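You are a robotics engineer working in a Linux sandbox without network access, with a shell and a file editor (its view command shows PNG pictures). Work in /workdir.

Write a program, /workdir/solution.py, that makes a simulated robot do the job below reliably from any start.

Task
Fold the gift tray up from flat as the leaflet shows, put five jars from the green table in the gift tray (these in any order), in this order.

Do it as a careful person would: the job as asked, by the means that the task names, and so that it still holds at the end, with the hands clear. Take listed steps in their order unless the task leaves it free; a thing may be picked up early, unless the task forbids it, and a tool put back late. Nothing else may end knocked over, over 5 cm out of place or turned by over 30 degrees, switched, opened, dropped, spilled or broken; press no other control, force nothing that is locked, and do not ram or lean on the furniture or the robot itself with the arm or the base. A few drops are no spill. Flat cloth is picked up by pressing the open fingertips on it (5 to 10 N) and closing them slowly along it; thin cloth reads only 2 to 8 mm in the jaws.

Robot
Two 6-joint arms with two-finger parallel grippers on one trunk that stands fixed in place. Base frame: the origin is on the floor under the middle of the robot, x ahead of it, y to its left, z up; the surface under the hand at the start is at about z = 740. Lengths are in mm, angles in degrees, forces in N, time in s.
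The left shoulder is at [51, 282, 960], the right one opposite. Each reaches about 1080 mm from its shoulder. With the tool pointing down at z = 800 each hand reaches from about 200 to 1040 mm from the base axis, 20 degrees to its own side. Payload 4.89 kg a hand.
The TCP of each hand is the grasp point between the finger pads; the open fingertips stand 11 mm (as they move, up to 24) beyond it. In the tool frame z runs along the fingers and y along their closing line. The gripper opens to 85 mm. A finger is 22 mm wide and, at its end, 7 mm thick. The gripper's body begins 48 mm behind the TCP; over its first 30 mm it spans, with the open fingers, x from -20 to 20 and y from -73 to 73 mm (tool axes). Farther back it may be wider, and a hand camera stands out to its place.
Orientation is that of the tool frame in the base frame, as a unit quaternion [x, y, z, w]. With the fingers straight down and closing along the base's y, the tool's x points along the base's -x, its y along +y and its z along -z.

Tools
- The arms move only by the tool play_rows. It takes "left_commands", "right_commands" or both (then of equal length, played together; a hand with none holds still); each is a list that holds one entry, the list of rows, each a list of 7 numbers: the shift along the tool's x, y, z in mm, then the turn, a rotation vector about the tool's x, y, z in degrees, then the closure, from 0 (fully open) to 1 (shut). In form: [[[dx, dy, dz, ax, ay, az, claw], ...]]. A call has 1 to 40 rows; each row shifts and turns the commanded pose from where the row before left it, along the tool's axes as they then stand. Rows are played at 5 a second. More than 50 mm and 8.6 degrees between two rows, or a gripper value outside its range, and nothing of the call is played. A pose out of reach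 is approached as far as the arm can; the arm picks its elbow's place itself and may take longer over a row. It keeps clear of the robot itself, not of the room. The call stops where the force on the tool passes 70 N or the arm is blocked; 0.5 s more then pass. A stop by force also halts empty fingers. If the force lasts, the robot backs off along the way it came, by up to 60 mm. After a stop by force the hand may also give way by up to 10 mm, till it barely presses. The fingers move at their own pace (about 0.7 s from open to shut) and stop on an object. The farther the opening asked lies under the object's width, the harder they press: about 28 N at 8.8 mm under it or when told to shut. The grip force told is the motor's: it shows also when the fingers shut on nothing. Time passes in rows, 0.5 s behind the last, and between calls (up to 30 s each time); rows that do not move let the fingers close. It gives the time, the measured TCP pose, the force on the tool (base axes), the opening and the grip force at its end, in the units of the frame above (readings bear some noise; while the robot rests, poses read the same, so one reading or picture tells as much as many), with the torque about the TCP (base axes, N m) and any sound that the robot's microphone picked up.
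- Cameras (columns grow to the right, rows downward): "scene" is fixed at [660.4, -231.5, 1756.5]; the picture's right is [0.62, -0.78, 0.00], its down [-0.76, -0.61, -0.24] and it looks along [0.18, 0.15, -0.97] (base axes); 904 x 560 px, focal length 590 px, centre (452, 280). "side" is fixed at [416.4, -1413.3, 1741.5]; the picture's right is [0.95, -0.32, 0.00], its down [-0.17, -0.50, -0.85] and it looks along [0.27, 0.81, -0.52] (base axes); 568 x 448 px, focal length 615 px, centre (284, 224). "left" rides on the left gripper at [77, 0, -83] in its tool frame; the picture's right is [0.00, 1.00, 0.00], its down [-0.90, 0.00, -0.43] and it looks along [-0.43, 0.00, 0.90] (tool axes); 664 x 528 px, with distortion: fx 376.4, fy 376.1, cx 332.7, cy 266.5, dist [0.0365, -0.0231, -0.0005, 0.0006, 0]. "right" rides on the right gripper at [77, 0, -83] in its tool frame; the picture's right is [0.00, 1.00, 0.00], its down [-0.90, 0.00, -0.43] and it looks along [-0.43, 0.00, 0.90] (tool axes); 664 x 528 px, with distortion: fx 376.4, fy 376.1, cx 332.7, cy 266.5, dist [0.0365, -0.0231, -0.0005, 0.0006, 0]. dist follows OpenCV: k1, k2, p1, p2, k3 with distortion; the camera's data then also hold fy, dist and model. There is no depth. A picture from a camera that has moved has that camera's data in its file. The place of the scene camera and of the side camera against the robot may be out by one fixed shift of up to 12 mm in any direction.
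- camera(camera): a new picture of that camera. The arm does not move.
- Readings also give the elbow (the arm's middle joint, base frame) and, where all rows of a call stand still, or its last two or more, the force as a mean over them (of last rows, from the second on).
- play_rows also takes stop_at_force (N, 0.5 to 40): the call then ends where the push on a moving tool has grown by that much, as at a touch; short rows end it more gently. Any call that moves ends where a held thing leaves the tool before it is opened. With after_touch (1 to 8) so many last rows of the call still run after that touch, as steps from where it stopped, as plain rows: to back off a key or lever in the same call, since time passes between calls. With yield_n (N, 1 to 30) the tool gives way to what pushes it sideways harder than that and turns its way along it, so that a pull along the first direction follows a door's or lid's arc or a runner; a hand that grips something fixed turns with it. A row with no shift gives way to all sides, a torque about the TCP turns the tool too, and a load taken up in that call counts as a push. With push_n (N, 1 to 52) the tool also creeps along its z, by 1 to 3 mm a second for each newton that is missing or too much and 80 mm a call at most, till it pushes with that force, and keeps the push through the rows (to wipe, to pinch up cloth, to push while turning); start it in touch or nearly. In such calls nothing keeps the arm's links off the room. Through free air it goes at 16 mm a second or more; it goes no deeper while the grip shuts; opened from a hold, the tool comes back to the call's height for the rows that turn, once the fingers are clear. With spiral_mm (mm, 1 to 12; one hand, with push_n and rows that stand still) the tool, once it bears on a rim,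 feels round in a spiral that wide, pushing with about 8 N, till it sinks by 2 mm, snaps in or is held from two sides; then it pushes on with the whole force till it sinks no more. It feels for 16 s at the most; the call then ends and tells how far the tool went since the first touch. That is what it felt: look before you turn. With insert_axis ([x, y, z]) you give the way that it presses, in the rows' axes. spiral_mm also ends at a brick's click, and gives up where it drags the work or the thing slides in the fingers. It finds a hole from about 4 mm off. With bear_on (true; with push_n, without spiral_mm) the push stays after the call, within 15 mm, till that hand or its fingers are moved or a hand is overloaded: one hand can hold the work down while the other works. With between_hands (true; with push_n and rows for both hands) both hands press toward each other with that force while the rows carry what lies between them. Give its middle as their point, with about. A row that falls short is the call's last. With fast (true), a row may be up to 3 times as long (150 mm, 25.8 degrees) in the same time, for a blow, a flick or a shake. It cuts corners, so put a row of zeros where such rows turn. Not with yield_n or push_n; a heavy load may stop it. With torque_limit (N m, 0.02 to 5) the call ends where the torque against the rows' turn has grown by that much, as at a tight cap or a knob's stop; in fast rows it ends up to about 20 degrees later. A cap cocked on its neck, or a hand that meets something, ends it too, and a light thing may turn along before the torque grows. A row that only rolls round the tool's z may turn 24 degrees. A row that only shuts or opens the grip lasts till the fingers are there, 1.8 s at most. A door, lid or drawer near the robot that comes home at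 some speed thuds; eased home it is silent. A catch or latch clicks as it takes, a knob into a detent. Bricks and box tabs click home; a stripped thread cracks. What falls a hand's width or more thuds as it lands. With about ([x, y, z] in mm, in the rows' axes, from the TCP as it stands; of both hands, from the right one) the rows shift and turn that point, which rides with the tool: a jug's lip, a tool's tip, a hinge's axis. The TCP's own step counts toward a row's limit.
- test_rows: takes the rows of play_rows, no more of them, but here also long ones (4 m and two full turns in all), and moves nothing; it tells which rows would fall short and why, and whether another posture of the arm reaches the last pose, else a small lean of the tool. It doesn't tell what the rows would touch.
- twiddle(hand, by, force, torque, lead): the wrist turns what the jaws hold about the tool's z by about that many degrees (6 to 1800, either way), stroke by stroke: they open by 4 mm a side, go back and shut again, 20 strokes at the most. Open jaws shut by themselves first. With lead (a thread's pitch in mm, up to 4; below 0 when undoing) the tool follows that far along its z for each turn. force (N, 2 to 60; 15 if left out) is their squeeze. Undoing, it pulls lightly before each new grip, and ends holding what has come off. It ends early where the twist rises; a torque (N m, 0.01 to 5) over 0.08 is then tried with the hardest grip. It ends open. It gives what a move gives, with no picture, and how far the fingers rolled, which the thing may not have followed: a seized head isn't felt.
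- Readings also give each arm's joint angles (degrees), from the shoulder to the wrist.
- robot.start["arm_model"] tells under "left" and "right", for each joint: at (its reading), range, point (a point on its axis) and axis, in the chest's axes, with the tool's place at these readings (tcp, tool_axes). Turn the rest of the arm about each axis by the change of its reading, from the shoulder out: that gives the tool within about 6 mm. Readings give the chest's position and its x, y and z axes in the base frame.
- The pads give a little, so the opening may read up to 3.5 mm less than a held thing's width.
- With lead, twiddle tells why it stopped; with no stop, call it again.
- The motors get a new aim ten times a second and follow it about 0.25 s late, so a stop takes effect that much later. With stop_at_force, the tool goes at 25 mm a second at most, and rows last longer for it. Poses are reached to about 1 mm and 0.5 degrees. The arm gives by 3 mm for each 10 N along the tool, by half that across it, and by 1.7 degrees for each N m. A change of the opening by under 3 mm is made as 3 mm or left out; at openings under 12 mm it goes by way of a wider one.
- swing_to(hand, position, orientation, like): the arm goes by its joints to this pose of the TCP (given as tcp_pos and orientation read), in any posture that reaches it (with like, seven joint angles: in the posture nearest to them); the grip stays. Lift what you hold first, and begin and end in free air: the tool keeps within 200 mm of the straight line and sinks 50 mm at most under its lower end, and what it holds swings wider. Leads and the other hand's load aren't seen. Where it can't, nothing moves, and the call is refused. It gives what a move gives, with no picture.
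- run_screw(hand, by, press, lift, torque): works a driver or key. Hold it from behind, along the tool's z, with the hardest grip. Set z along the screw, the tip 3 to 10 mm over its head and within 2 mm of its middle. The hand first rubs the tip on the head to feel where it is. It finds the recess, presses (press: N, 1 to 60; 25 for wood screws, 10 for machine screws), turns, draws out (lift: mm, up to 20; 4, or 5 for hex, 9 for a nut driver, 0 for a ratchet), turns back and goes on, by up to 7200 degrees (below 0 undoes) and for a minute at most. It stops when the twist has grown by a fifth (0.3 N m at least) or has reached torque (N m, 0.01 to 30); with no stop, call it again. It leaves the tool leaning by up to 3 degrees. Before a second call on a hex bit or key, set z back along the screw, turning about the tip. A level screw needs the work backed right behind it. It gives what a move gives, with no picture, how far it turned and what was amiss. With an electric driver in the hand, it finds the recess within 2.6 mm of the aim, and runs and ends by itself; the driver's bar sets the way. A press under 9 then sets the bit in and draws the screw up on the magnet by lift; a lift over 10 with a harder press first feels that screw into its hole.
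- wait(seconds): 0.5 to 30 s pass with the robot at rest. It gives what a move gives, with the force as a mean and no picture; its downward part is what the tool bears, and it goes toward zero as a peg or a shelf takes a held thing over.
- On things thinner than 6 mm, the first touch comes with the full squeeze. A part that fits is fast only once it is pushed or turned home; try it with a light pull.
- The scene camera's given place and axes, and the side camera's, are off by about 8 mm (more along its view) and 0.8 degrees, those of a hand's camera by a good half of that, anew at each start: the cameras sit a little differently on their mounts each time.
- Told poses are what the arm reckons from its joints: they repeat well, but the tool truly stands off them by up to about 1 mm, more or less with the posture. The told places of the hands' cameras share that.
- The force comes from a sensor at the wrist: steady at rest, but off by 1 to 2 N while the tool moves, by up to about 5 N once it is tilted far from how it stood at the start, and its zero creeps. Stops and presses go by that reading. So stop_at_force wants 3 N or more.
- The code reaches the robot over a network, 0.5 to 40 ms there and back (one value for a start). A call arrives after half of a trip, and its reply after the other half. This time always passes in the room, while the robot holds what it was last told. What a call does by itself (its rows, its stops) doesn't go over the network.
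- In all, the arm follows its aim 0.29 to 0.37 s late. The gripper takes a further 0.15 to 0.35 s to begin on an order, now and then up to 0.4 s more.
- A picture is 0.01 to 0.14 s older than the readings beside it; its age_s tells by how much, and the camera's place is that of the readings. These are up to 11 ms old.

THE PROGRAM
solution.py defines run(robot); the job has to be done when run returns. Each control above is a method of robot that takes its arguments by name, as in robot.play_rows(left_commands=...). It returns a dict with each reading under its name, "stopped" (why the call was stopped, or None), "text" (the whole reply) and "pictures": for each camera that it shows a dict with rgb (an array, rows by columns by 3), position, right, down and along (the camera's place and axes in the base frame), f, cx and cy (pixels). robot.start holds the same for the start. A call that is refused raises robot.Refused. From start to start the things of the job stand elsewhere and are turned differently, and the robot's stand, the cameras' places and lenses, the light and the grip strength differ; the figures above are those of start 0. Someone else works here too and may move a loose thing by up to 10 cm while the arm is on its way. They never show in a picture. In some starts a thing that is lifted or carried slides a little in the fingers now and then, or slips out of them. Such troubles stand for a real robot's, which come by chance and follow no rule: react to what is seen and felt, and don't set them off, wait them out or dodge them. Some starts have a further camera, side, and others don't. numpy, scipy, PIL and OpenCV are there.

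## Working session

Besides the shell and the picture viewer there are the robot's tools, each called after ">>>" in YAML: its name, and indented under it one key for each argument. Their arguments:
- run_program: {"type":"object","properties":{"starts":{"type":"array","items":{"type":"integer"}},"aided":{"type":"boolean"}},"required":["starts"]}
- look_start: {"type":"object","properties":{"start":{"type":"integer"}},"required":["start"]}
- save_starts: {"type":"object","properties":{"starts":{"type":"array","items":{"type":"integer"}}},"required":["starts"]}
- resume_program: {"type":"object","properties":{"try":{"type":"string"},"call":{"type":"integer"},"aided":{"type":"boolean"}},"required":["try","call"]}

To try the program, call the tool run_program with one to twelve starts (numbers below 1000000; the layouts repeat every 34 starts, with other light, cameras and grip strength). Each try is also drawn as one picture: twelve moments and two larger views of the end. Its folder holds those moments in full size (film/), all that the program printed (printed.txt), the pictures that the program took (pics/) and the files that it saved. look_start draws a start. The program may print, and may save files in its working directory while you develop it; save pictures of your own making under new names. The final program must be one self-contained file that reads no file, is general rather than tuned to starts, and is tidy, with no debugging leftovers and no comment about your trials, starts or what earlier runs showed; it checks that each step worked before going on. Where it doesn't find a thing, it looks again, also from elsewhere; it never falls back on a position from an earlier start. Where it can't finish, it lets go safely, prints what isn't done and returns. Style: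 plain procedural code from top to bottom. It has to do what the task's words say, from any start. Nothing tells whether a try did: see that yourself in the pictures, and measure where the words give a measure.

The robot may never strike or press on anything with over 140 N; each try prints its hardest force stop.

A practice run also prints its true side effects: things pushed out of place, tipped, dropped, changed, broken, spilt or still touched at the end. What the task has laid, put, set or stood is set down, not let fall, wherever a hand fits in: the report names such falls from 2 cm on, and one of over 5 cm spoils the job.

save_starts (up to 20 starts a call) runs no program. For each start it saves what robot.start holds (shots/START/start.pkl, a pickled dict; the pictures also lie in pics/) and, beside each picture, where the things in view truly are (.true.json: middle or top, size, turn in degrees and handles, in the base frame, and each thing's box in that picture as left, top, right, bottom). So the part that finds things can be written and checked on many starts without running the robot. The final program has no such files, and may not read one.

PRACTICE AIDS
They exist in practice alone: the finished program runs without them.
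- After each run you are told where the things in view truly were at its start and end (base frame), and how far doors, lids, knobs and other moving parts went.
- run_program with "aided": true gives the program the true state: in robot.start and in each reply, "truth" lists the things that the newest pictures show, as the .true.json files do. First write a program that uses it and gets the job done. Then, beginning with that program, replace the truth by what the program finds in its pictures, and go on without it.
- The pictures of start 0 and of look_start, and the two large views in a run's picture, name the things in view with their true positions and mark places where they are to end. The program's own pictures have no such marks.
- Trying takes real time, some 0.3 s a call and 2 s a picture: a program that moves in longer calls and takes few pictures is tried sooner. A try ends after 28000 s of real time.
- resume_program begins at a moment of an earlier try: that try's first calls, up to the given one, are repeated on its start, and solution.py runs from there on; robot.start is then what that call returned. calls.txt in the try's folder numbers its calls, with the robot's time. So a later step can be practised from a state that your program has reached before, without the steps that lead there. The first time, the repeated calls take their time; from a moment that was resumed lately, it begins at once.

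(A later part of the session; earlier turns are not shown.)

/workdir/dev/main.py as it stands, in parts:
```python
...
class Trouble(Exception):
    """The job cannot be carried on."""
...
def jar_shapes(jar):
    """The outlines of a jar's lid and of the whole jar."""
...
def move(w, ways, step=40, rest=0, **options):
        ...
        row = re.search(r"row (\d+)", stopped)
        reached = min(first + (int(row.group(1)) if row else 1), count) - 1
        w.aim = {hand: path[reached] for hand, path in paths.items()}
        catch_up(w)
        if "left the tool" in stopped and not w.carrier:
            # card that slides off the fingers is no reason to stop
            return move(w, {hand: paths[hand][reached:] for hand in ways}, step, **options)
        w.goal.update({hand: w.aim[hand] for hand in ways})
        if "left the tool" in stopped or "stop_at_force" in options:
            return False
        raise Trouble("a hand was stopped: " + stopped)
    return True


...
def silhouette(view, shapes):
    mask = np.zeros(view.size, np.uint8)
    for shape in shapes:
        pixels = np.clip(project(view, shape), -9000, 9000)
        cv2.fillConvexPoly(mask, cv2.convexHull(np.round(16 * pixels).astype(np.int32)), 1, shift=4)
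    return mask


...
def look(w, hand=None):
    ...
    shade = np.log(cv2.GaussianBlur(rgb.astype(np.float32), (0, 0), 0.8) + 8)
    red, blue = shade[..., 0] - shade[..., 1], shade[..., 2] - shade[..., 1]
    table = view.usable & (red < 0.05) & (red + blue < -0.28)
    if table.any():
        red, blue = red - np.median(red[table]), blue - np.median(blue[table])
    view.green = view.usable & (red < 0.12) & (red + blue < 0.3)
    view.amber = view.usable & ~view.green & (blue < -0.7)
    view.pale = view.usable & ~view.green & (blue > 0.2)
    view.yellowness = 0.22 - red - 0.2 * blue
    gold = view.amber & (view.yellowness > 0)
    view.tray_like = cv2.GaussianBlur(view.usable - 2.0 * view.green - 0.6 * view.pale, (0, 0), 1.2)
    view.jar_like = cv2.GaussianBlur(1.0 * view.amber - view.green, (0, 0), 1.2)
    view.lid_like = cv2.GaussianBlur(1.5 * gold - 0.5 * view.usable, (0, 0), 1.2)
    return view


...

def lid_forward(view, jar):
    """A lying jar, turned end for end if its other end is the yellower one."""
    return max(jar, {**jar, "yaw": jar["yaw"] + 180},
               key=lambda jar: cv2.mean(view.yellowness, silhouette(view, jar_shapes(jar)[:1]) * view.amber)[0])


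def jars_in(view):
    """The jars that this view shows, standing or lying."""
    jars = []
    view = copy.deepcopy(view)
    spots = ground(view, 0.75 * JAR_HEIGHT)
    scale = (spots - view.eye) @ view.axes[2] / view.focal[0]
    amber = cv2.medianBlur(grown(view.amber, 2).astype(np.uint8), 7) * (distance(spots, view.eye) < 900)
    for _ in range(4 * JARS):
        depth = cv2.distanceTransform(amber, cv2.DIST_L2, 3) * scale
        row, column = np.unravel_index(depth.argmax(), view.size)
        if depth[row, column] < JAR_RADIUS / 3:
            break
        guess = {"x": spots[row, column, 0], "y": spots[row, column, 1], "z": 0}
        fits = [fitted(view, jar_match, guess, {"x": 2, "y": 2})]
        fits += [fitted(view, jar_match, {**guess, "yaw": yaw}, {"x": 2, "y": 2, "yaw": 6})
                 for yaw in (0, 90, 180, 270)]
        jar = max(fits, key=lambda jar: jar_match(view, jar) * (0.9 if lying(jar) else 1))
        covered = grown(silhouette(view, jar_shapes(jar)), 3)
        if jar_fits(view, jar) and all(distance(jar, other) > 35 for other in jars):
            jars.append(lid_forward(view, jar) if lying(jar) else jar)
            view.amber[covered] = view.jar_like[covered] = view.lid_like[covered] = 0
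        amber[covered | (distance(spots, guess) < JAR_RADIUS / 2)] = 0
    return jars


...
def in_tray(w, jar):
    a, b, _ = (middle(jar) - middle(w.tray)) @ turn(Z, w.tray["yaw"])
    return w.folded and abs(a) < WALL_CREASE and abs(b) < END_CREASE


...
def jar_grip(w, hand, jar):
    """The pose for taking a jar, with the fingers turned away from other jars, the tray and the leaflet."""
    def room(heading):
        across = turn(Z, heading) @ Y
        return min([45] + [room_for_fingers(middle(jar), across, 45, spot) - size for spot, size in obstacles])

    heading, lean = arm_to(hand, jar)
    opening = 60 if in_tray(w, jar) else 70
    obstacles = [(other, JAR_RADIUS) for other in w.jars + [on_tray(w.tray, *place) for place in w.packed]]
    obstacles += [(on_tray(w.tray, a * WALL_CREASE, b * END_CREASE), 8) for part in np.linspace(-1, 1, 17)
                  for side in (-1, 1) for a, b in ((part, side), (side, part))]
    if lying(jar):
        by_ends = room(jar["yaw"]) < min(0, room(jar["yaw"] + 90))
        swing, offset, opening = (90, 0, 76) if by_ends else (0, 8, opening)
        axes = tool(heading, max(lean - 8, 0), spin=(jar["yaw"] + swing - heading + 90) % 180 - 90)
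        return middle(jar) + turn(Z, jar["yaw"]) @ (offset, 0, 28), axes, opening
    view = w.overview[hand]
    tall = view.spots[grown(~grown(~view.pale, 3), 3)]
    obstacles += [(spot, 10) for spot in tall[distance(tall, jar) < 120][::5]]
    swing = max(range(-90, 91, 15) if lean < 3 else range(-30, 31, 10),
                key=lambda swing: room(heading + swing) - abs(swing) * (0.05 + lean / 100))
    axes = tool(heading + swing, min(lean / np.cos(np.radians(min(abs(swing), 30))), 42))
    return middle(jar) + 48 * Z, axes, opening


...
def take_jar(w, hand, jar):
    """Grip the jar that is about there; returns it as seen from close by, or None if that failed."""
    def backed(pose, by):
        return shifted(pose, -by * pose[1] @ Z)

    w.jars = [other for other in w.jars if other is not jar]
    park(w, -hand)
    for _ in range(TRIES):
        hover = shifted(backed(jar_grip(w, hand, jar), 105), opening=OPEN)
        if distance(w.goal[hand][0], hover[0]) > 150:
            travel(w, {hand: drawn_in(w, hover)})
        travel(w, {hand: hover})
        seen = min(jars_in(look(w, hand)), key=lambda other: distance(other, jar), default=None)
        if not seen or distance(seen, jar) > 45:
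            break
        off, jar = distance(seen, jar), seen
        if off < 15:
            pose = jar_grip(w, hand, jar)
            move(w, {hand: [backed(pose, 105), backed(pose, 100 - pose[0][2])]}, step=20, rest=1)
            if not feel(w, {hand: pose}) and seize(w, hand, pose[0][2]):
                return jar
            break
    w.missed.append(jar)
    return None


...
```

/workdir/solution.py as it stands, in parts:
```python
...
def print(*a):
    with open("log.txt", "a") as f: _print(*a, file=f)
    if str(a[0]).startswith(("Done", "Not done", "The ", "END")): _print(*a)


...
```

```bash
cd /workdir && python3 - <<'EOF'
s=open('dev/main.py').read()
def rep(a,b):
    global s
    assert s.count(a)==1,(a,s.count(a))
    s=s.replace(a,b)
rep('''    view.yellowness = 0.22 - red - 0.2 * blue
    gold = view.amber & (view.yellowness > 0)
''','''    view.yellowness = np.where(view.amber, 0.22 - red - 0.2 * blue, -1)
''')
rep("1.5 * gold - 0.5","1.5 * (view.yellowness > 0) - 0.5")
old=s[s.index("def lid_forward(view, jar):"):s.index("def jars_in(view):")]
rep(old,'''def lid_forward(view, jar):
    """A lying jar, turned end for end if its other end is the yellower one."""
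    def yellowness(jar):
        lid, _ = jar_shapes(jar)
        return np.percentile(view.yellowness[silhouette(view, [lid]) > 0], 93)

    return max(jar, {**jar, "yaw": jar["yaw"] + 180}, key=yellowness)


''')
rep("opening = 60 if in_tray(w, jar) else 70","opening = 55 if in_tray(w, jar) else 70")
open('dev/main.py','w').write(s)
EOF
export OMP_NUM_THREADS=1; python3 dev/t4.py; python3 dev/t5.py main new; for c in s l r; do python3 dev/vt.py $c | awk '{$2=$2};1' | sed 's/\[[^]]*\]//' | cut -c1-60 | tr '\n' ';' | cut -c1-1500; echo; done
```

```text
64 ok 57
73/391_l:MISS 57/417_r:MISS 57/419_l:MISS 66/601_l:SKEW-100 66/610_r:SKEW32 66/632_l:SKEW-100 66/662_l:SKEW-100
240 pics 459 jars 3 lying
111/378_left.png new [] gone [(671, 22, 129)]
112/372_right.png new [] gone [(732, -26, 254)]
113/312_right.png new [(842, 270)] gone [(850, 280, 231)]
113/346_right.png new [(842, 270)] gone [(850, 280, 230)]
118/014_left.png new [(766, 287, 142)] gone [(752, 297)]
121/421_left.png new [] gone [(666, 25, 128)]
[0.4 1.2 2.5 5. ]
0  5 ['12', '16', '13', '11', '15'] 0.3 2.3;1  5 ['20', '20', '22', '20', '17'] 0.2 2.3;2  5 ['19', '20', '18', '20', '18'] 0.3 2.6;3  5 ['11', '10', '14', '12', '11'] 0.2 2.4;4  5 ['25', '28', '17', '26', '19'] 0.3 2.2;5  5 ['23', '22', '22', '27', '28'] 0.3 2.3;6  5 ['27', '28', '27', '26', '38L'] 0.2 2.5;7  5 ['4', '2', '2', '3', '2'] 0.3 2.5;8  5 ['15', '21', '14', '19', '16'] 0.2 2.3;9  4 ['7', '8', '8', '11'] 0.3 2.3;10  5 ['19', '18', '17', '19', '17'] 0.2 2.4;11  5 ['26', '26', '26', '25', '26'] 0.3 2.4;12  5 ['12', '12', '9', '9', '9'] 0.2 2.4;13  5 ['12', '14', '12', '14', '12'] 0.3 2.3;14  5 ['10', '11', '11', '12', '9'] 0.2 2.4;15  5 ['20', '9', '19', '11', '13'] 0.3 2.5;16  4 ['29', '28', '24', '30'] 0.3 2.5;17  5 ['10', '13', '11', '9', '9']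 0.2 2.4;18  5 ['20', '19', '20', '11', '10'] 0.2 2.2;19  5 ['26', '18', '24', '18', '22'] 0.3 2.4;20  5 ['12', '10', '8', '5', '6'] 0.2 2.3;21  5 ['15', '14', '15', '15', '14'] 0.3 2.4;22  5 ['15', '15', '13', '16', '22'] 0.2 2.4;23  5 ['10', '15', '16', '9', '16'] 0.3 2.4;24  5 ['17', '10', '11', '15', '15'] 0.2 2.3;25  5 ['10', '2', '8', '8', '2'] 0.2 2.3;26  4 ['20', '24', '18', '17'] 0.3 2.5;27  5 ['2', '3', '4', '3', '6'] 0.3 2.5;28  5 ['22', '17', '24', '16', '15'] 0.2 2.3;29  4 ['6', '6', '7', '8'] 0.2 2.3;30  4 ['15', '13', '24', '25'] 0.3 1.8;31  5 ['20', '16', '18', '15', '14'] 0.2 2.4;32  5 ['31', '28', '30', '25', '23'] 0.2 2.3;33  5 ['27', '13', '11', '24', '25'] 0.3 2.3;

0 None 1  0.8 0.7;1  2 ['4', '5'] 0.2 1.0;2 None 3  0.7 1.1;3  3 ['6', '10', '6'] 0.1 1.1;4  2 ['7', '5'] 0.2 1.2;5  3 ['14', '12', '11'] 0.2 1.0;6  3 ['3', '2', '3'] 0.2 1.0;7  3 ['12', '8', '8'] 0.2 1.0;8  3 ['2', '1', '2'] 0.1 1.0;9 None 3  0.8 1.0;10 None 0  0.7 0.0;11  3 ['9', '6', '10'] 0.1 1.1;12  3 ['6', '7', '5'] 0.6 1.2;13  2 ['2', '2'] 0.2 1.1;14  3 ['6', '6', '8'] 0.2 1.0;15  3 ['5', '9', '6'] 0.1 1.0;16  3 ['1', '3', '3'] 0.2 1.1;17  3 ['6', '5', '6'] 0.1 1.1;18  3 ['6', '4', '4'] 0.1 1.1;19  1 ['10'] 0.2 1.0;20 None 3  0.6 1.1;21  3 ['4', '5', '4'] 0.2 1.0;22 None 0  0.6 0.4;23 None 3  0.6 1.0;24  2 ['4', '5'] 0.1 0.7;25  3 ['0', '1', '1'] 0.1 1.0;26  2 ['0', '3'] 0.7 0.7;27 None 0  0.7 0.0;28  3 ['4', '7', '4'] 0.1 1.1;29  3 ['10', '8', '11'] 0.2 1.0;30 None 3  0.8 1.1;31  3 ['9', '7', '17'] 0.2 1.1;32  3 ['8', '6', '5'] 0.1 1.0;33  3 ['43L', '3', '5'] 0.2 1.0;

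0  2 ['10', '6'] 0.2 0.7;1  2 ['5', '7'] 0.2 0.8;2  0 [] 0.2 0.0;3  2 ['6', '7'] 0.2 0.7;4 None 0  0.6 0.0;5 None 1  0.8 0.4;6  1 ['6'] 0.2 0.3;7  1 ['3'] 0.2 0.8;8  2 ['6', '6'] 0.1 0.7;9  1 ['0'] 0.2 0.4;10 None 1  0.6 0.3;11  1 ['9'] 0.2 0.7;12 None 1  0.8 0.4;13 None 0  0.8 0.4;14 None 0  0.8 0.0;15  2 ['2', '2'] 0.2 0.7;16  1 ['7'] 0.8 0.7;17 None 0  0.7 0.0;18  1 ['6'] 0.2 0.7;19  2 ['6', '5'] 0.1 0.7;20  1 ['3'] 0.2 0.4;21 None 0  0.8 0.0;22  2 ['8', '5'] 0.1 0.8;23 None 0  0.8 0.0;24  2 ['1', '3'] 0.2 0.7;25 None 0  0.5 0.0;26  1 ['4'] 0.1 0.4;27  1 ['5'] 0.2 0.7;28  1 ['4'] 0.2 0.4;29 None 0  0.7 0.4;30 None 0  0.6 0.0;31  1 ['5'] 0.2 0.7;32  1 ['1'] 0.2 0.7;33 None 1  0.9 0.7;
```

```bash
cd /workdir && ./mk e12 && cp dev/main.py dev/main_034.py
```

```text
(no output)
```

>>> run_program:
  starts: [68,71,74,76,77,78]
  aided: true

```text
start 68: the program ran to its end; ended at 1186 s after 477 calls; force stops 0; side effects: none; picture: runs/034_start68/film.png
truly, at the start (base frame, mm): gift tray middle [799.0, -82.0, 741.0], turned 82.0 degrees; jar middle [902.0, 212.0, 769.0], turned -91.0 degrees; gift tray inside top [795.0, -82.0, 743.0], turned 82.0 degrees; jar middle [990.0, 223.0, 769.0], turned -79.0 degrees; jar middle [930.0, -351.0, 769.0], turned -53.0 degrees; jar middle [778.0, 236.0, 769.0], turned -83.0 degrees; jar middle [810.0, -387.0, 769.0], turned -70.0 degrees; gift tray right back ear middle [720.0, 80.0, 741.0], turned to 0.0 degrees (shut 90.0, open 0.0); gift tray right inner wall middle [829.0, 120.0, 741.0], turned to 0.0 degrees (shut 90.0, open 0.0); gift tray right wall top middle [825.0, 91.0, 741.0], turned to 0.0 degrees (shut 90.0, open 0.0); gift tray right outer wall middle [820.0, 61.0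, 741.0], turned to 0.0 degrees (shut 90.0, open 0.0); gift tray back wall middle [697.0, -67.0, 741.0], turned to 0.0 degrees (shut 90.0, open 0.0); gift tray right front ear middle [922.0, 51.0, 741.0], turned to 0.0 degrees (shut 90.0, open 0.0)
truly, at the end (base frame, mm): gift tray middle [734.0, -2.0, 741.0], turned -91.0 degrees; jar middle [769.0, -66.0, 772.0], turned -76.0 degrees; gift tray inside top [738.0, -2.0, 743.0], turned -91.0 degrees; jar middle [736.0, -3.0, 772.0], turned -65.0 degrees; jar middle [773.0, 59.0, 772.0], turned -90.0 degrees; jar middle [697.0, -63.0, 772.0], turned 15.0 degrees; jar middle [702.0, 63.0, 772.0], turned -68.0 degrees; gift tray right wall top middle [732.0, -117.0, 795.0], turned to 89.3 degrees (shut 90.0, open 0.0); gift tray left wall top middle [736.0, 113.0, 795.0], turned to 88.2 degrees (shut 90.0, open 0.0); gift tray right front ear middle [690.0, -117.0, 767.0], turned to 89.6 degrees (shut 90.0, open 0.0); gift tray left front ear middle [694.0, 114.0, 767.0], turned to 89.6 degrees (shut 90.0, open 0.0); gift tray right outer wall middle [732.0, -121.0, 768.0], turned to 89.5 degrees (shut 90.0, open 0.0); gift tray left outer wall middle [736.0, 116.0, 768.0], turned to 89.5 degrees (shut 90.0, open 0.0); gift tray right inner wall middle [732.0, -113.0, 768.0], turned to 89.9 degrees (shut 90.0, open 0.0); gift tray left inner wall middle [735.0, 109.0, 769.0], turned to 91.0 degrees (shut 90.0, open 0.0)
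truly, parts that move: gift tray right back ear turns from 90 (shut) to 0 (open) degrees: 0 at the start, -28.3 to 150.9 on the way, 89.6 at the end; gift tray right inner wall turns from 90 (shut) to 0 (open) degrees: 0 at the start, 0 to 99.2 on the way, 89.9 at the end; gift tray right wall top turns from 90 (shut) to 0 (open) degrees: 0 at the start, 0 to 99.1 on the way, 89.3 at the end; gift tray right outer wall turns from 90 (shut) to 0 (open) degrees: 0 at the start, 0 to 90.5 on the way, 89.5 at the end; gift tray back wall turns from 90 (shut) to 0 (open) degrees: 0 at the start, 0 to 147.2 on the way, 89.4 at the end; gift tray right front ear turns from 90 (shut) to 0 (open) degrees: 0 at the start, -28.9 to 156.3 on the way, 89.6 at the end; gift tray left back ear turns from 90 (shut) to 0 (open) degrees: 0 at the start, -28.3 to 153.7 on the way, 89.6 at the end; gift tray front wall turns from 90 (shut) to 0 (open) degrees: 0 at the start, 0 to 147.4 on the way, 90.4 at the end
Done: the tray is folded and holds the five jars.
END bw=89 fw=90 lbe=90 lfe=90 liw=91 low=90 lwt=88 rbe=90 rfe=90 riw=90 row=90 rwt=89

start 71: the program ran to its end; ended at 1133 s after 465 calls; force stops 0; side effects: none; picture: runs/034_start71/film.png
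truly, at the start (base frame, mm): gift tray middle [779.0, -20.0, 741.0], turned 84.0 degrees; jar middle [758.0, -326.0, 769.0], turned -52.0 degrees; gift tray inside top [775.0, -19.0, 743.0], turned 84.0 degrees; jar middle [706.0, 253.0, 769.0], turned -126.0 degrees; jar middle [811.0, 303.0, 769.0], turned -141.0 degrees; jar middle [994.0, 248.0, 769.0], turned -54.0 degrees; jar middle [834.0, -370.0, 769.0], turned -72.0 degrees; gift tray left back ear middle [661.0, -157.0, 741.0], turned to 0.0 degrees (shut 90.0, open 0.0); gift tray left inner wall middle [757.0, -223.0, 741.0], turned to 0.0 degrees (shut 90.0, open 0.0); gift tray left wall top middle [760.0, -193.0, 741.0], turned to 0.0 degrees (shut 90.0, open 0.0); gift tray left outer wall middle [763.0, -164.0, 741.0], turned to 0.0 degrees (shut 90.0, open 0.0); gift tray back wall middle [676.0, -8.0, 741.0], turned to 0.0 degrees (shut 90.0, open 0.0); gift tray right back ear middle [694.0, 140.0, 741.0], turned to 0.0 degrees (shut 90.0, open 0.0); gift tray right inner wall middle [801.0, 183.0, 741.0], turned to 0.0 degrees (shut 90.0, open 0.0); gift tray right wall top middle [798.0, 154.0, 741.0], turned to 0.0 degrees (shut 90.0, open 0.0); gift tray left front ear middle [864.0, -179.0, 741.0], turned to 0.0 degrees (shut 90.0, open 0.0)
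truly, at the end (base frame, mm): gift tray middle [687.0, 1.0, 741.0], turned -90.0 degrees; jar middle [722.0, 64.0, 772.0], turned -113.0 degrees; gift tray inside top [691.0, 1.0, 743.0], turned -90.0 degrees; jar middle [724.0, -60.0, 772.0], turned -68.0 degrees; jar middle [650.0, -60.0, 772.0], turned 140.0 degrees; jar middle [689.0, 0.0, 772.0], turned -77.0 degrees; jar middle [648.0, 64.0, 772.0], turned -44.0 degrees; gift tray left wall top middle [688.0, 117.0, 795.0], turned to 88.0 degrees (shut 90.0, open 0.0); gift tray right wall top middle [686.0, -114.0, 795.0], turned to 88.1 degrees (shut 90.0, open 0.0); gift tray left front ear middle [646.0, 117.0, 767.0], turned to 89.6 degrees (shut 90.0, open 0.0); gift tray right front ear middle [644.0, -114.0, 767.0], turned to 89.6 degrees (shut 90.0, open 0.0); gift tray right outer wall middle [686.0, -117.0, 768.0], turned to 89.5 degrees (shut 90.0, open 0.0); gift tray left outer wall middle [688.0, 120.0, 768.0], turned to 89.5 degrees (shut 90.0, open 0.0); gift tray left inner wall middle [688.0, 113.0, 769.0], turned to 91.2 degrees (shut 90.0, open 0.0); gift tray right inner wall middle [686.0, -110.0, 769.0], turned to 91.1 degrees (shut 90.0, open 0.0); gift tray right back ear middle [728.0, -114.0, 767.0], turned to 89.6 degrees (shut 90.0, open 0.0)
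truly, parts that move: gift tray left back ear turns from 90 (shut) to 0 (open) degrees: 0 at the start, -30.3 to 154.2 on the way, 89.6 at the end; gift tray left inner wall turns from 90 (shut) to 0 (open) degrees: 0 at the start, 0 to 108.4 on the way, 91.2 at the end; gift tray left wall top turns from 90 (shut) to 0 (open) degrees: 0 at the start, 0 to 99.2 on the way, 88 at the end; gift tray left outer wall turns from 90 (shut) to 0 (open) degrees: 0 at the start, 0 to 93.8 on the way, 89.5 at the end; gift tray back wall turns from 90 (shut) to 0 (open) degrees: 0 at the start, 0 to 147.7 on the way, 89.4 at the end; gift tray right back ear turns from 90 (shut) to 0 (open) degrees: 0 at the start, -30.3 to 153.4 on the way, 89.6 at the end; gift tray right inner wall turns from 90 (shut) to 0 (open) degrees: 0 at the start, 0 to 109.5 on the way, 91.1 at the end; gift tray right wall top turns from 90 (shut) to 0 (open) degrees: 0 at the start, 0 to 99.6 on the way, 88.1 at the end
Done: the tray is folded and holds the five jars.
END bw=89 fw=90 lbe=90 lfe=90 liw=91 low=90 lwt=88 rbe=90 rfe=90 riw=91 row=90 rwt=88

start 74: the program ran to its end; ended at 1066 s after 429 calls; force stops 0; side effects: none; picture: runs/034_start74/film.png
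truly, at the start (base frame, mm): gift tray middle [764.0, -17.0, 741.0], turned -67.0 degrees; jar middle [807.0, 307.0, 769.0], turned -134.0 degrees; gift tray inside top [767.0, -15.0, 743.0], turned -67.0 degrees; jar middle [877.0, -294.0, 769.0], turned -62.0 degrees; jar middle [973.0, -389.0, 769.0], turned -35.0 degrees; jar middle [989.0, 277.0, 769.0], turned -57.0 degrees; jar middle [782.0, 387.0, 769.0], turned -69.0 degrees; gift tray left inner wall middle [686.0, 172.0, 741.0], turned to 0.0 degrees (shut 90.0, open 0.0); gift tray left front ear middle [613.0, 82.0, 741.0], turned to 0.0 degrees (shut 90.0, open 0.0); gift tray left wall top middle [697.0, 145.0, 741.0], turned to 0.0 degrees (shut 90.0, open 0.0); gift tray left outer wall middle [708.0, 117.0, 741.0], turned to 0.0 degrees (shut 90.0, open 0.0); gift tray left back ear middle [801.0, 160.0, 741.0], turned to 0.0 degrees (shut 90.0, open 0.0); gift tray front wall middle [668.0, -56.0, 741.0], turned to 0.0 degrees (shut 90.0, open 0.0)
truly, at the end (base frame, mm): gift tray middle [687.0, -2.0, 741.0], turned 91.0 degrees; jar middle [722.0, 63.0, 772.0], turned -62.0 degrees; gift tray inside top [683.0, -2.0, 743.0], turned 91.0 degrees; jar middle [726.0, -61.0, 772.0], turned -133.0 degrees; jar middle [655.0, -63.0, 772.0], turned -48.0 degrees; jar middle [688.0, 0.0, 772.0], turned -35.0 degrees; jar middle [650.0, 63.0, 772.0], turned -46.0 degrees; gift tray right wall top middle [686.0, 114.0, 795.0], turned to 88.3 degrees (shut 90.0, open 0.0); gift tray left wall top middle [689.0, -117.0, 795.0], turned to 89.2 degrees (shut 90.0, open 0.0); gift tray left back ear middle [647.0, -117.0, 767.0], turned to 89.6 degrees (shut 90.0, open 0.0); gift tray right back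 ear middle [644.0, 113.0, 767.0], turned to 89.6 degrees (shut 90.0, open 0.0); gift tray right outer wall middle [686.0, 117.0, 768.0], turned to 89.5 degrees (shut 90.0, open 0.0); gift tray left outer wall middle [689.0, -120.0, 768.0], turned to 89.5 degrees (shut 90.0, open 0.0); gift tray right inner wall middle [686.0, 110.0, 769.0], turned to 90.9 degrees (shut 90.0, open 0.0); gift tray left inner wall middle [688.0, -113.0, 769.0], turned to 90.0 degrees (shut 90.0, open 0.0); gift tray right front ear middle [729.0, 114.0, 767.0], turned to 89.6 degrees (shut 90.0, open 0.0)
truly, parts that move: gift tray left inner wall turns from 90 (shut) to 0 (open) degrees: 0 at the start, 0 to 108.9 on the way, 90 at the end; gift tray left front ear turns from 90 (shut) to 0 (open) degrees: 0 at the start, -30.1 to 154.7 on the way, 89.6 at the end; gift tray left wall top turns from 90 (shut) to 0 (open) degrees: 0 at the start, 0 to 99.7 on the way, 89.2 at the end; gift tray left outer wall turns from 90 (shut) to 0 (open) degrees: 0 at the start, -0.1 to 91.8 on the way, 89.5 at the end; gift tray left back ear turns from 90 (shut) to 0 (open) degrees: 0 at the start, -30.1 to 156.8 on the way, 89.6 at the end; gift tray front wall turns from 90 (shut) to 0 (open) degrees: 0 at the start, 0 to 147.7 on the way, 89.4 at the end; gift tray back wall turns from 90 (shut) to 0 (open) degrees: 0 at the start, 0 to 147.7 on the way, 90.2 at the end; gift tray right outer wall turns from 90 (shut) to 0 (open) degrees: 0 at the start, 0 to 93.2 on the way, 89.5 at the end
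Done: the tray is folded and holds the five jars.
END bw=90 fw=89 lbe=90 lfe=90 liw=90 low=90 lwt=89 rbe=90 rfe=90 riw=91 row=90 rwt=88

start 76: the program ran to its end; ended at 1173 s after 483 calls; force stops 0; side effects: none; picture: runs/034_start76/film.png
truly, at the start (base frame, mm): gift tray middle [807.0, 14.0, 741.0], turned 78.0 degrees; jar middle [790.0, 375.0, 769.0], turned -111.0 degrees; gift tray inside top [803.0, 15.0, 743.0], turned 78.0 degrees; jar middle [710.0, 309.0, 769.0], turned -133.0 degrees; jar middle [930.0, -342.0, 769.0], turned -37.0 degrees; jar middle [1030.0, 318.0, 769.0], turned -53.0 degrees; jar middle [924.0, -222.0, 769.0], turned -93.0 degrees; gift tray left back ear middle [677.0, -112.0, 741.0], turned to 0.0 degrees (shut 90.0, open 0.0); gift tray right back ear middle [737.0, 181.0, 741.0], turned to 0.0 degrees (shut 90.0, open 0.0); gift tray left inner wall middle [766.0, -186.0, 741.0], turned to 0.0 degrees (shut 90.0, open 0.0); gift tray left wall top middle [772.0, -157.0, 741.0], turned to 0.0 degrees (shut 90.0, open 0.0); gift tray left outer wall middle [778.0, -128.0, 741.0], turned to 0.0 degrees (shut 90.0, open 0.0); gift tray back wall middle [706.0, 35.0, 741.0], turned to 0.0 degrees (shut 90.0, open 0.0); gift tray right inner wall middle [848.0, 214.0, 741.0], turned to 0.0 degrees (shut 90.0, open 0.0); gift tray right wall top middle [842.0, 185.0, 741.0], turned to 0.0 degrees (shut 90.0, open 0.0); gift tray right outer wall middle [836.0, 156.0, 741.0], turned to 0.0 degrees (shut 90.0, open 0.0)
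truly, at the end (base frame, mm): gift tray middle [689.0, 8.0, 741.0], turned -91.0 degrees; jar middle [689.0, 8.0, 772.0], turned -119.0 degrees; gift tray inside top [693.0, 8.0, 743.0], turned -91.0 degrees; jar middle [726.0, -56.0, 772.0], turned -109.0 degrees; jar middle [725.0, 70.0, 772.0], turned -117.0 degrees; jar middle [654.0, -56.0, 772.0], turned -117.0 degrees; jar middle [654.0, 71.0, 772.0], turned -48.0 degrees; gift tray left wall top middle [691.0, 123.0, 794.0], turned to 91.2 degrees (shut 90.0, open 0.0); gift tray right wall top middle [688.0, -107.0, 795.0], turned to 88.5 degrees (shut 90.0, open 0.0); gift tray left front ear middle [649.0, 124.0, 767.0], turned to 89.6 degrees (shut 90.0, open 0.0); gift tray left outer wall middle [691.0, 126.0, 768.0], turned to 89.5 degrees (shut 90.0, open 0.0); gift tray left inner wall middle [691.0, 119.0, 768.0], turned to 88.0 degrees (shut 90.0, open 0.0); gift tray right front ear middle [646.0, -107.0, 767.0], turned to 89.6 degrees (shut 90.0, open 0.0); gift tray right outer wall middle [688.0, -111.0, 768.0], turned to 89.5 degrees (shut 90.0, open 0.0); gift tray right inner wall middle [688.0, -103.0, 769.0], turned to 90.7 degrees (shut 90.0, open 0.0); gift tray left back ear middle [733.0, 123.0, 767.0], turned to 89.6 degrees (shut 90.0, open 0.0)
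truly, parts that move: gift tray left back ear turns from 90 (shut) to 0 (open) degrees: 0 at the start, -31.4 to 152.7 on the way, 89.6 at the end; gift tray right back ear turns from 90 (shut) to 0 (open) degrees: 0 at the start, -31.4 to 154.2 on the way, 89.6 at the end; gift tray left inner wall turns from 90 (shut) to 0 (open) degrees: 0 at the start, 0 to 99 on the way, 88 at the end; gift tray left wall top turns from 90 (shut) to 0 (open) degrees: 0 at the start, 0 to 99.1 on the way, 91.2 at the end; gift tray left outer wall turns from 90 (shut) to 0 (open) degrees: 0 at the start, 0 to 93.4 on the way, 89.5 at the end; gift tray back wall turns from 90 (shut) to 0 (open) degrees: 0 at the start, 0 to 148 on the way, 89.4 at the end; gift tray right inner wall turns from 90 (shut) to 0 (open) degrees: 0 at the start, 0 to 108.8 on the way, 90.7 at the end; gift tray right wall top turns from 90 (shut) to 0 (open) degrees: 0 at the start, 0 to 99.8 on the way, 88.5 at the end
Done: the tray is folded and holds the five jars.
END bw=89 fw=90 lbe=90 lfe=90 liw=88 low=90 lwt=91 rbe=90 rfe=90 riw=91 row=90 rwt=88

start 77: the program ran to its end; ended at 1035 s after 419 calls; force stops 0; side effects: none; picture: runs/034_start77/film.png
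truly, at the start (base frame, mm): gift tray middle [716.0, 9.0, 741.0], turned -66.0 degrees; jar middle [960.0, -447.0, 769.0], turned -53.0 degrees; gift tray inside top [719.0, 10.0, 743.0], turned -66.0 degrees; jar middle [833.0, 267.0, 769.0], turned -88.0 degrees; jar middle [984.0, 211.0, 769.0], turned -138.0 degrees; jar middle [839.0, -363.0, 769.0], turned -104.0 degrees; jar middle [1013.0, 297.0, 769.0], turned -72.0 degrees; gift tray left inner wall middle [634.0, 196.0, 741.0], turned to 0.0 degrees (shut 90.0, open 0.0); gift tray left wall top middle [646.0, 169.0, 741.0], turned to 0.0 degrees (shut 90.0, open 0.0); gift tray left back ear middle [750.0, 186.0, 741.0], turned to 0.0 degrees (shut 90.0, open 0.0); gift tray left outer wall middle [658.0, 142.0, 741.0], turned to 0.0 degrees (shut 90.0, open 0.0); gift tray left front ear middle [563.0, 105.0, 741.0], turned to 0.0 degrees (shut 90.0, open 0.0); gift tray back wall middle [810.0, 50.0, 741.0], turned to 0.0 degrees (shut 90.0, open 0.0); gift tray front wall middle [621.0, -32.0, 741.0], turned to 0.0 degrees (shut 90.0, open 0.0)
truly, at the end (base frame, mm): gift tray middle [698.0, 0.0, 741.0], turned 87.0 degrees; jar middle [658.0, -60.0, 772.0], turned -89.0 degrees; gift tray inside top [694.0, 0.0, 743.0], turned 87.0 degrees; jar middle [736.0, 61.0, 772.0], turned -82.0 degrees; jar middle [731.0, -65.0, 772.0], turned -54.0 degrees; jar middle [697.0, 1.0, 772.0], turned -128.0 degrees; jar middle [664.0, 66.0, 772.0], turned -68.0 degrees; gift tray left wall top middle [692.0, -116.0, 795.0], turned to 88.3 degrees (shut 90.0, open 0.0); gift tray right wall top middle [704.0, 115.0, 795.0], turned to 89.4 degrees (shut 90.0, open 0.0); gift tray right back ear middle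 [662.0, 117.0, 767.0], turned to 89.6 degrees (shut 90.0, open 0.0); gift tray left back ear middle [650.0, -113.0, 767.0], turned to 89.6 degrees (shut 90.0, open 0.0); gift tray left outer wall middle [692.0, -119.0, 768.0], turned to 89.5 degrees (shut 90.0, open 0.0); gift tray right outer wall middle [704.0, 118.0, 768.0], turned to 89.5 degrees (shut 90.0, open 0.0); gift tray left inner wall middle [692.0, -112.0, 769.0], turned to 90.9 degrees (shut 90.0, open 0.0); gift tray right inner wall middle [704.0, 111.0, 768.0], turned to 89.9 degrees (shut 90.0, open 0.0); gift tray left front ear middle [734.0, -118.0, 767.0], turned to 89.6 degrees (shut 90.0, open 0.0)
truly, parts that move: gift tray left inner wall turns from 90 (shut) to 0 (open) degrees: 0 at the start, 0 to 109.4 on the way, 90.9 at the end; gift tray left wall top turns from 90 (shut) to 0 (open) degrees: 0 at the start, 0 to 99.7 on the way, 88.3 at the end; gift tray left back ear turns from 90 (shut) to 0 (open) degrees: 0 at the start, -35.2 to 156.4 on the way, 89.6 at the end; gift tray left outer wall turns from 90 (shut) to 0 (open) degrees: 0 at the start, 0 to 91.7 on the way, 89.5 at the end; gift tray left front ear turns from 90 (shut) to 0 (open) degrees: 0 at the start, -29.9 to 152.7 on the way, 89.6 at the end; gift tray back wall turns from 90 (shut) to 0 (open) degrees: 0 at the start, 0 to 148.9 on the way, 90.2 at the end; gift tray front wall turns from 90 (shut) to 0 (open) degrees: 0 at the start, 0 to 147.6 on the way, 89.4 at the end; gift tray right outer wall turns from 90 (shut) to 0 (open) degrees: 0 at the start, 0 to 93.3 on the way, 89.5 at the end
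Done: the tray is folded and holds the five jars.
END bw=90 fw=89 lbe=90 lfe=90 liw=91 low=90 lwt=88 rbe=90 rfe=90 riw=90 row=90 rwt=89

start 78: the program ran to its end; ended at 1031 s after 418 calls; force stops 0; side effects: none; picture: runs/034_start78/film.png
truly, at the start (base frame, mm): gift tray middle [813.0, -14.0, 741.0], turned 110.0 degrees; jar middle [859.0, 308.0, 769.0], turned -126.0 degrees; gift tray inside top [810.0, -15.0, 743.0], turned 110.0 degrees; jar middle [976.0, -283.0, 769.0], turned -59.0 degrees; jar middle [828.0, -425.0, 769.0], turned -54.0 degrees; jar middle [912.0, 427.0, 769.0], turned -136.0 degrees; jar middle [733.0, 264.0, 769.0], turned -147.0 degrees; gift tray right inner wall middle [744.0, 178.0, 741.0], turned to 0.0 degrees (shut 90.0, open 0.0); gift tray right back ear middle [667.0, 92.0, 741.0], turned to 0.0 degrees (shut 90.0, open 0.0); gift tray left back ear middle [768.0, -189.0, 741.0], turned to 0.0 degrees (shut 90.0, open 0.0); gift tray right wall top middle [754.0, 150.0, 741.0], turned to 0.0 degrees (shut 90.0, open 0.0); gift tray back wall middle [716.0, -49.0, 741.0], turned to 0.0 degrees (shut 90.0, open 0.0); gift tray right outer wall middle [764.0, 122.0, 741.0], turned to 0.0 degrees (shut 90.0, open 0.0)
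truly, at the end (base frame, mm): gift tray middle [690.0, -2.0, 741.0], turned -90.0 degrees; jar middle [649.0, -63.0, 772.0], turned -131.0 degrees; gift tray inside top [694.0, -2.0, 743.0], turned -90.0 degrees; jar middle [726.0, 62.0, 772.0], turned -50.0 degrees; jar middle [725.0, -62.0, 772.0], turned -120.0 degrees; jar middle [685.0, -1.0, 772.0], turned -136.0 degrees; jar middle [655.0, 63.0, 772.0], turned -78.0 degrees; gift tray right wall top middle [690.0, -117.0, 795.0], turned to 89.0 degrees (shut 90.0, open 0.0); gift tray left wall top middle [690.0, 114.0, 795.0], turned to 89.3 degrees (shut 90.0, open 0.0); gift tray right front ear middle [648.0, -117.0, 767.0], turned to 89.6 degrees (shut 90.0, open 0.0); gift tray left front ear middle [648.0, 114.0, 767.0], turned to 89.6 degrees (shut 90.0, open 0.0); gift tray right outer wall middle [690.0, -120.0, 768.0], turned to 89.5 degrees (shut 90.0, open 0.0); gift tray left outer wall middle [690.0, 117.0, 768.0], turned to 89.5 degrees (shut 90.0, open 0.0); gift tray right inner wall middle [690.0, -113.0, 769.0], turned to 90.2 degrees (shut 90.0, open 0.0); gift tray left inner wall middle [690.0, 110.0, 768.0], turned to 90.0 degrees (shut 90.0, open 0.0); gift tray right back ear middle [732.0, -117.0, 767.0], turned to 89.6 degrees (shut 90.0, open 0.0)
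truly, parts that move: gift tray right inner wall turns from 90 (shut) to 0 (open) degrees: 0 at the start, 0 to 108.9 on the way, 90.2 at the end; gift tray right back ear turns from 90 (shut) to 0 (open) degrees: 0 at the start, -27.9 to 152.3 on the way, 89.6 at the end; gift tray left back ear turns from 90 (shut) to 0 (open) degrees: 0 at the start, -27.9 to 151.9 on the way, 89.6 at the end; gift tray right wall top turns from 90 (shut) to 0 (open) degrees: 0 at the start, 0 to 98.9 on the way, 89 at the end; gift tray back wall turns from 90 (shut) to 0 (open) degrees: 0 at the start, 0 to 146.8 on the way, 89.4 at the end; gift tray right outer wall turns from 90 (shut) to 0 (open) degrees: 0 at the start, -0.1 to 92 on the way, 89.5 at the end; gift tray front wall turns from 90 (shut) to 0 (open) degrees: 0 at the start, 0 to 145.9 on the way, 90.2 at the end; gift tray left outer wall turns from 90 (shut) to 0 (open) degrees: 0 at the start, 0 to 93.9 on the way, 89.5 at the end
Done: the tray is folded and holds the five jars.
END bw=89 fw=90 lbe=90 lfe=90 liw=90 low=90 lwt=89 rbe=90 rfe=90 riw=90 row=90 rwt=89
```

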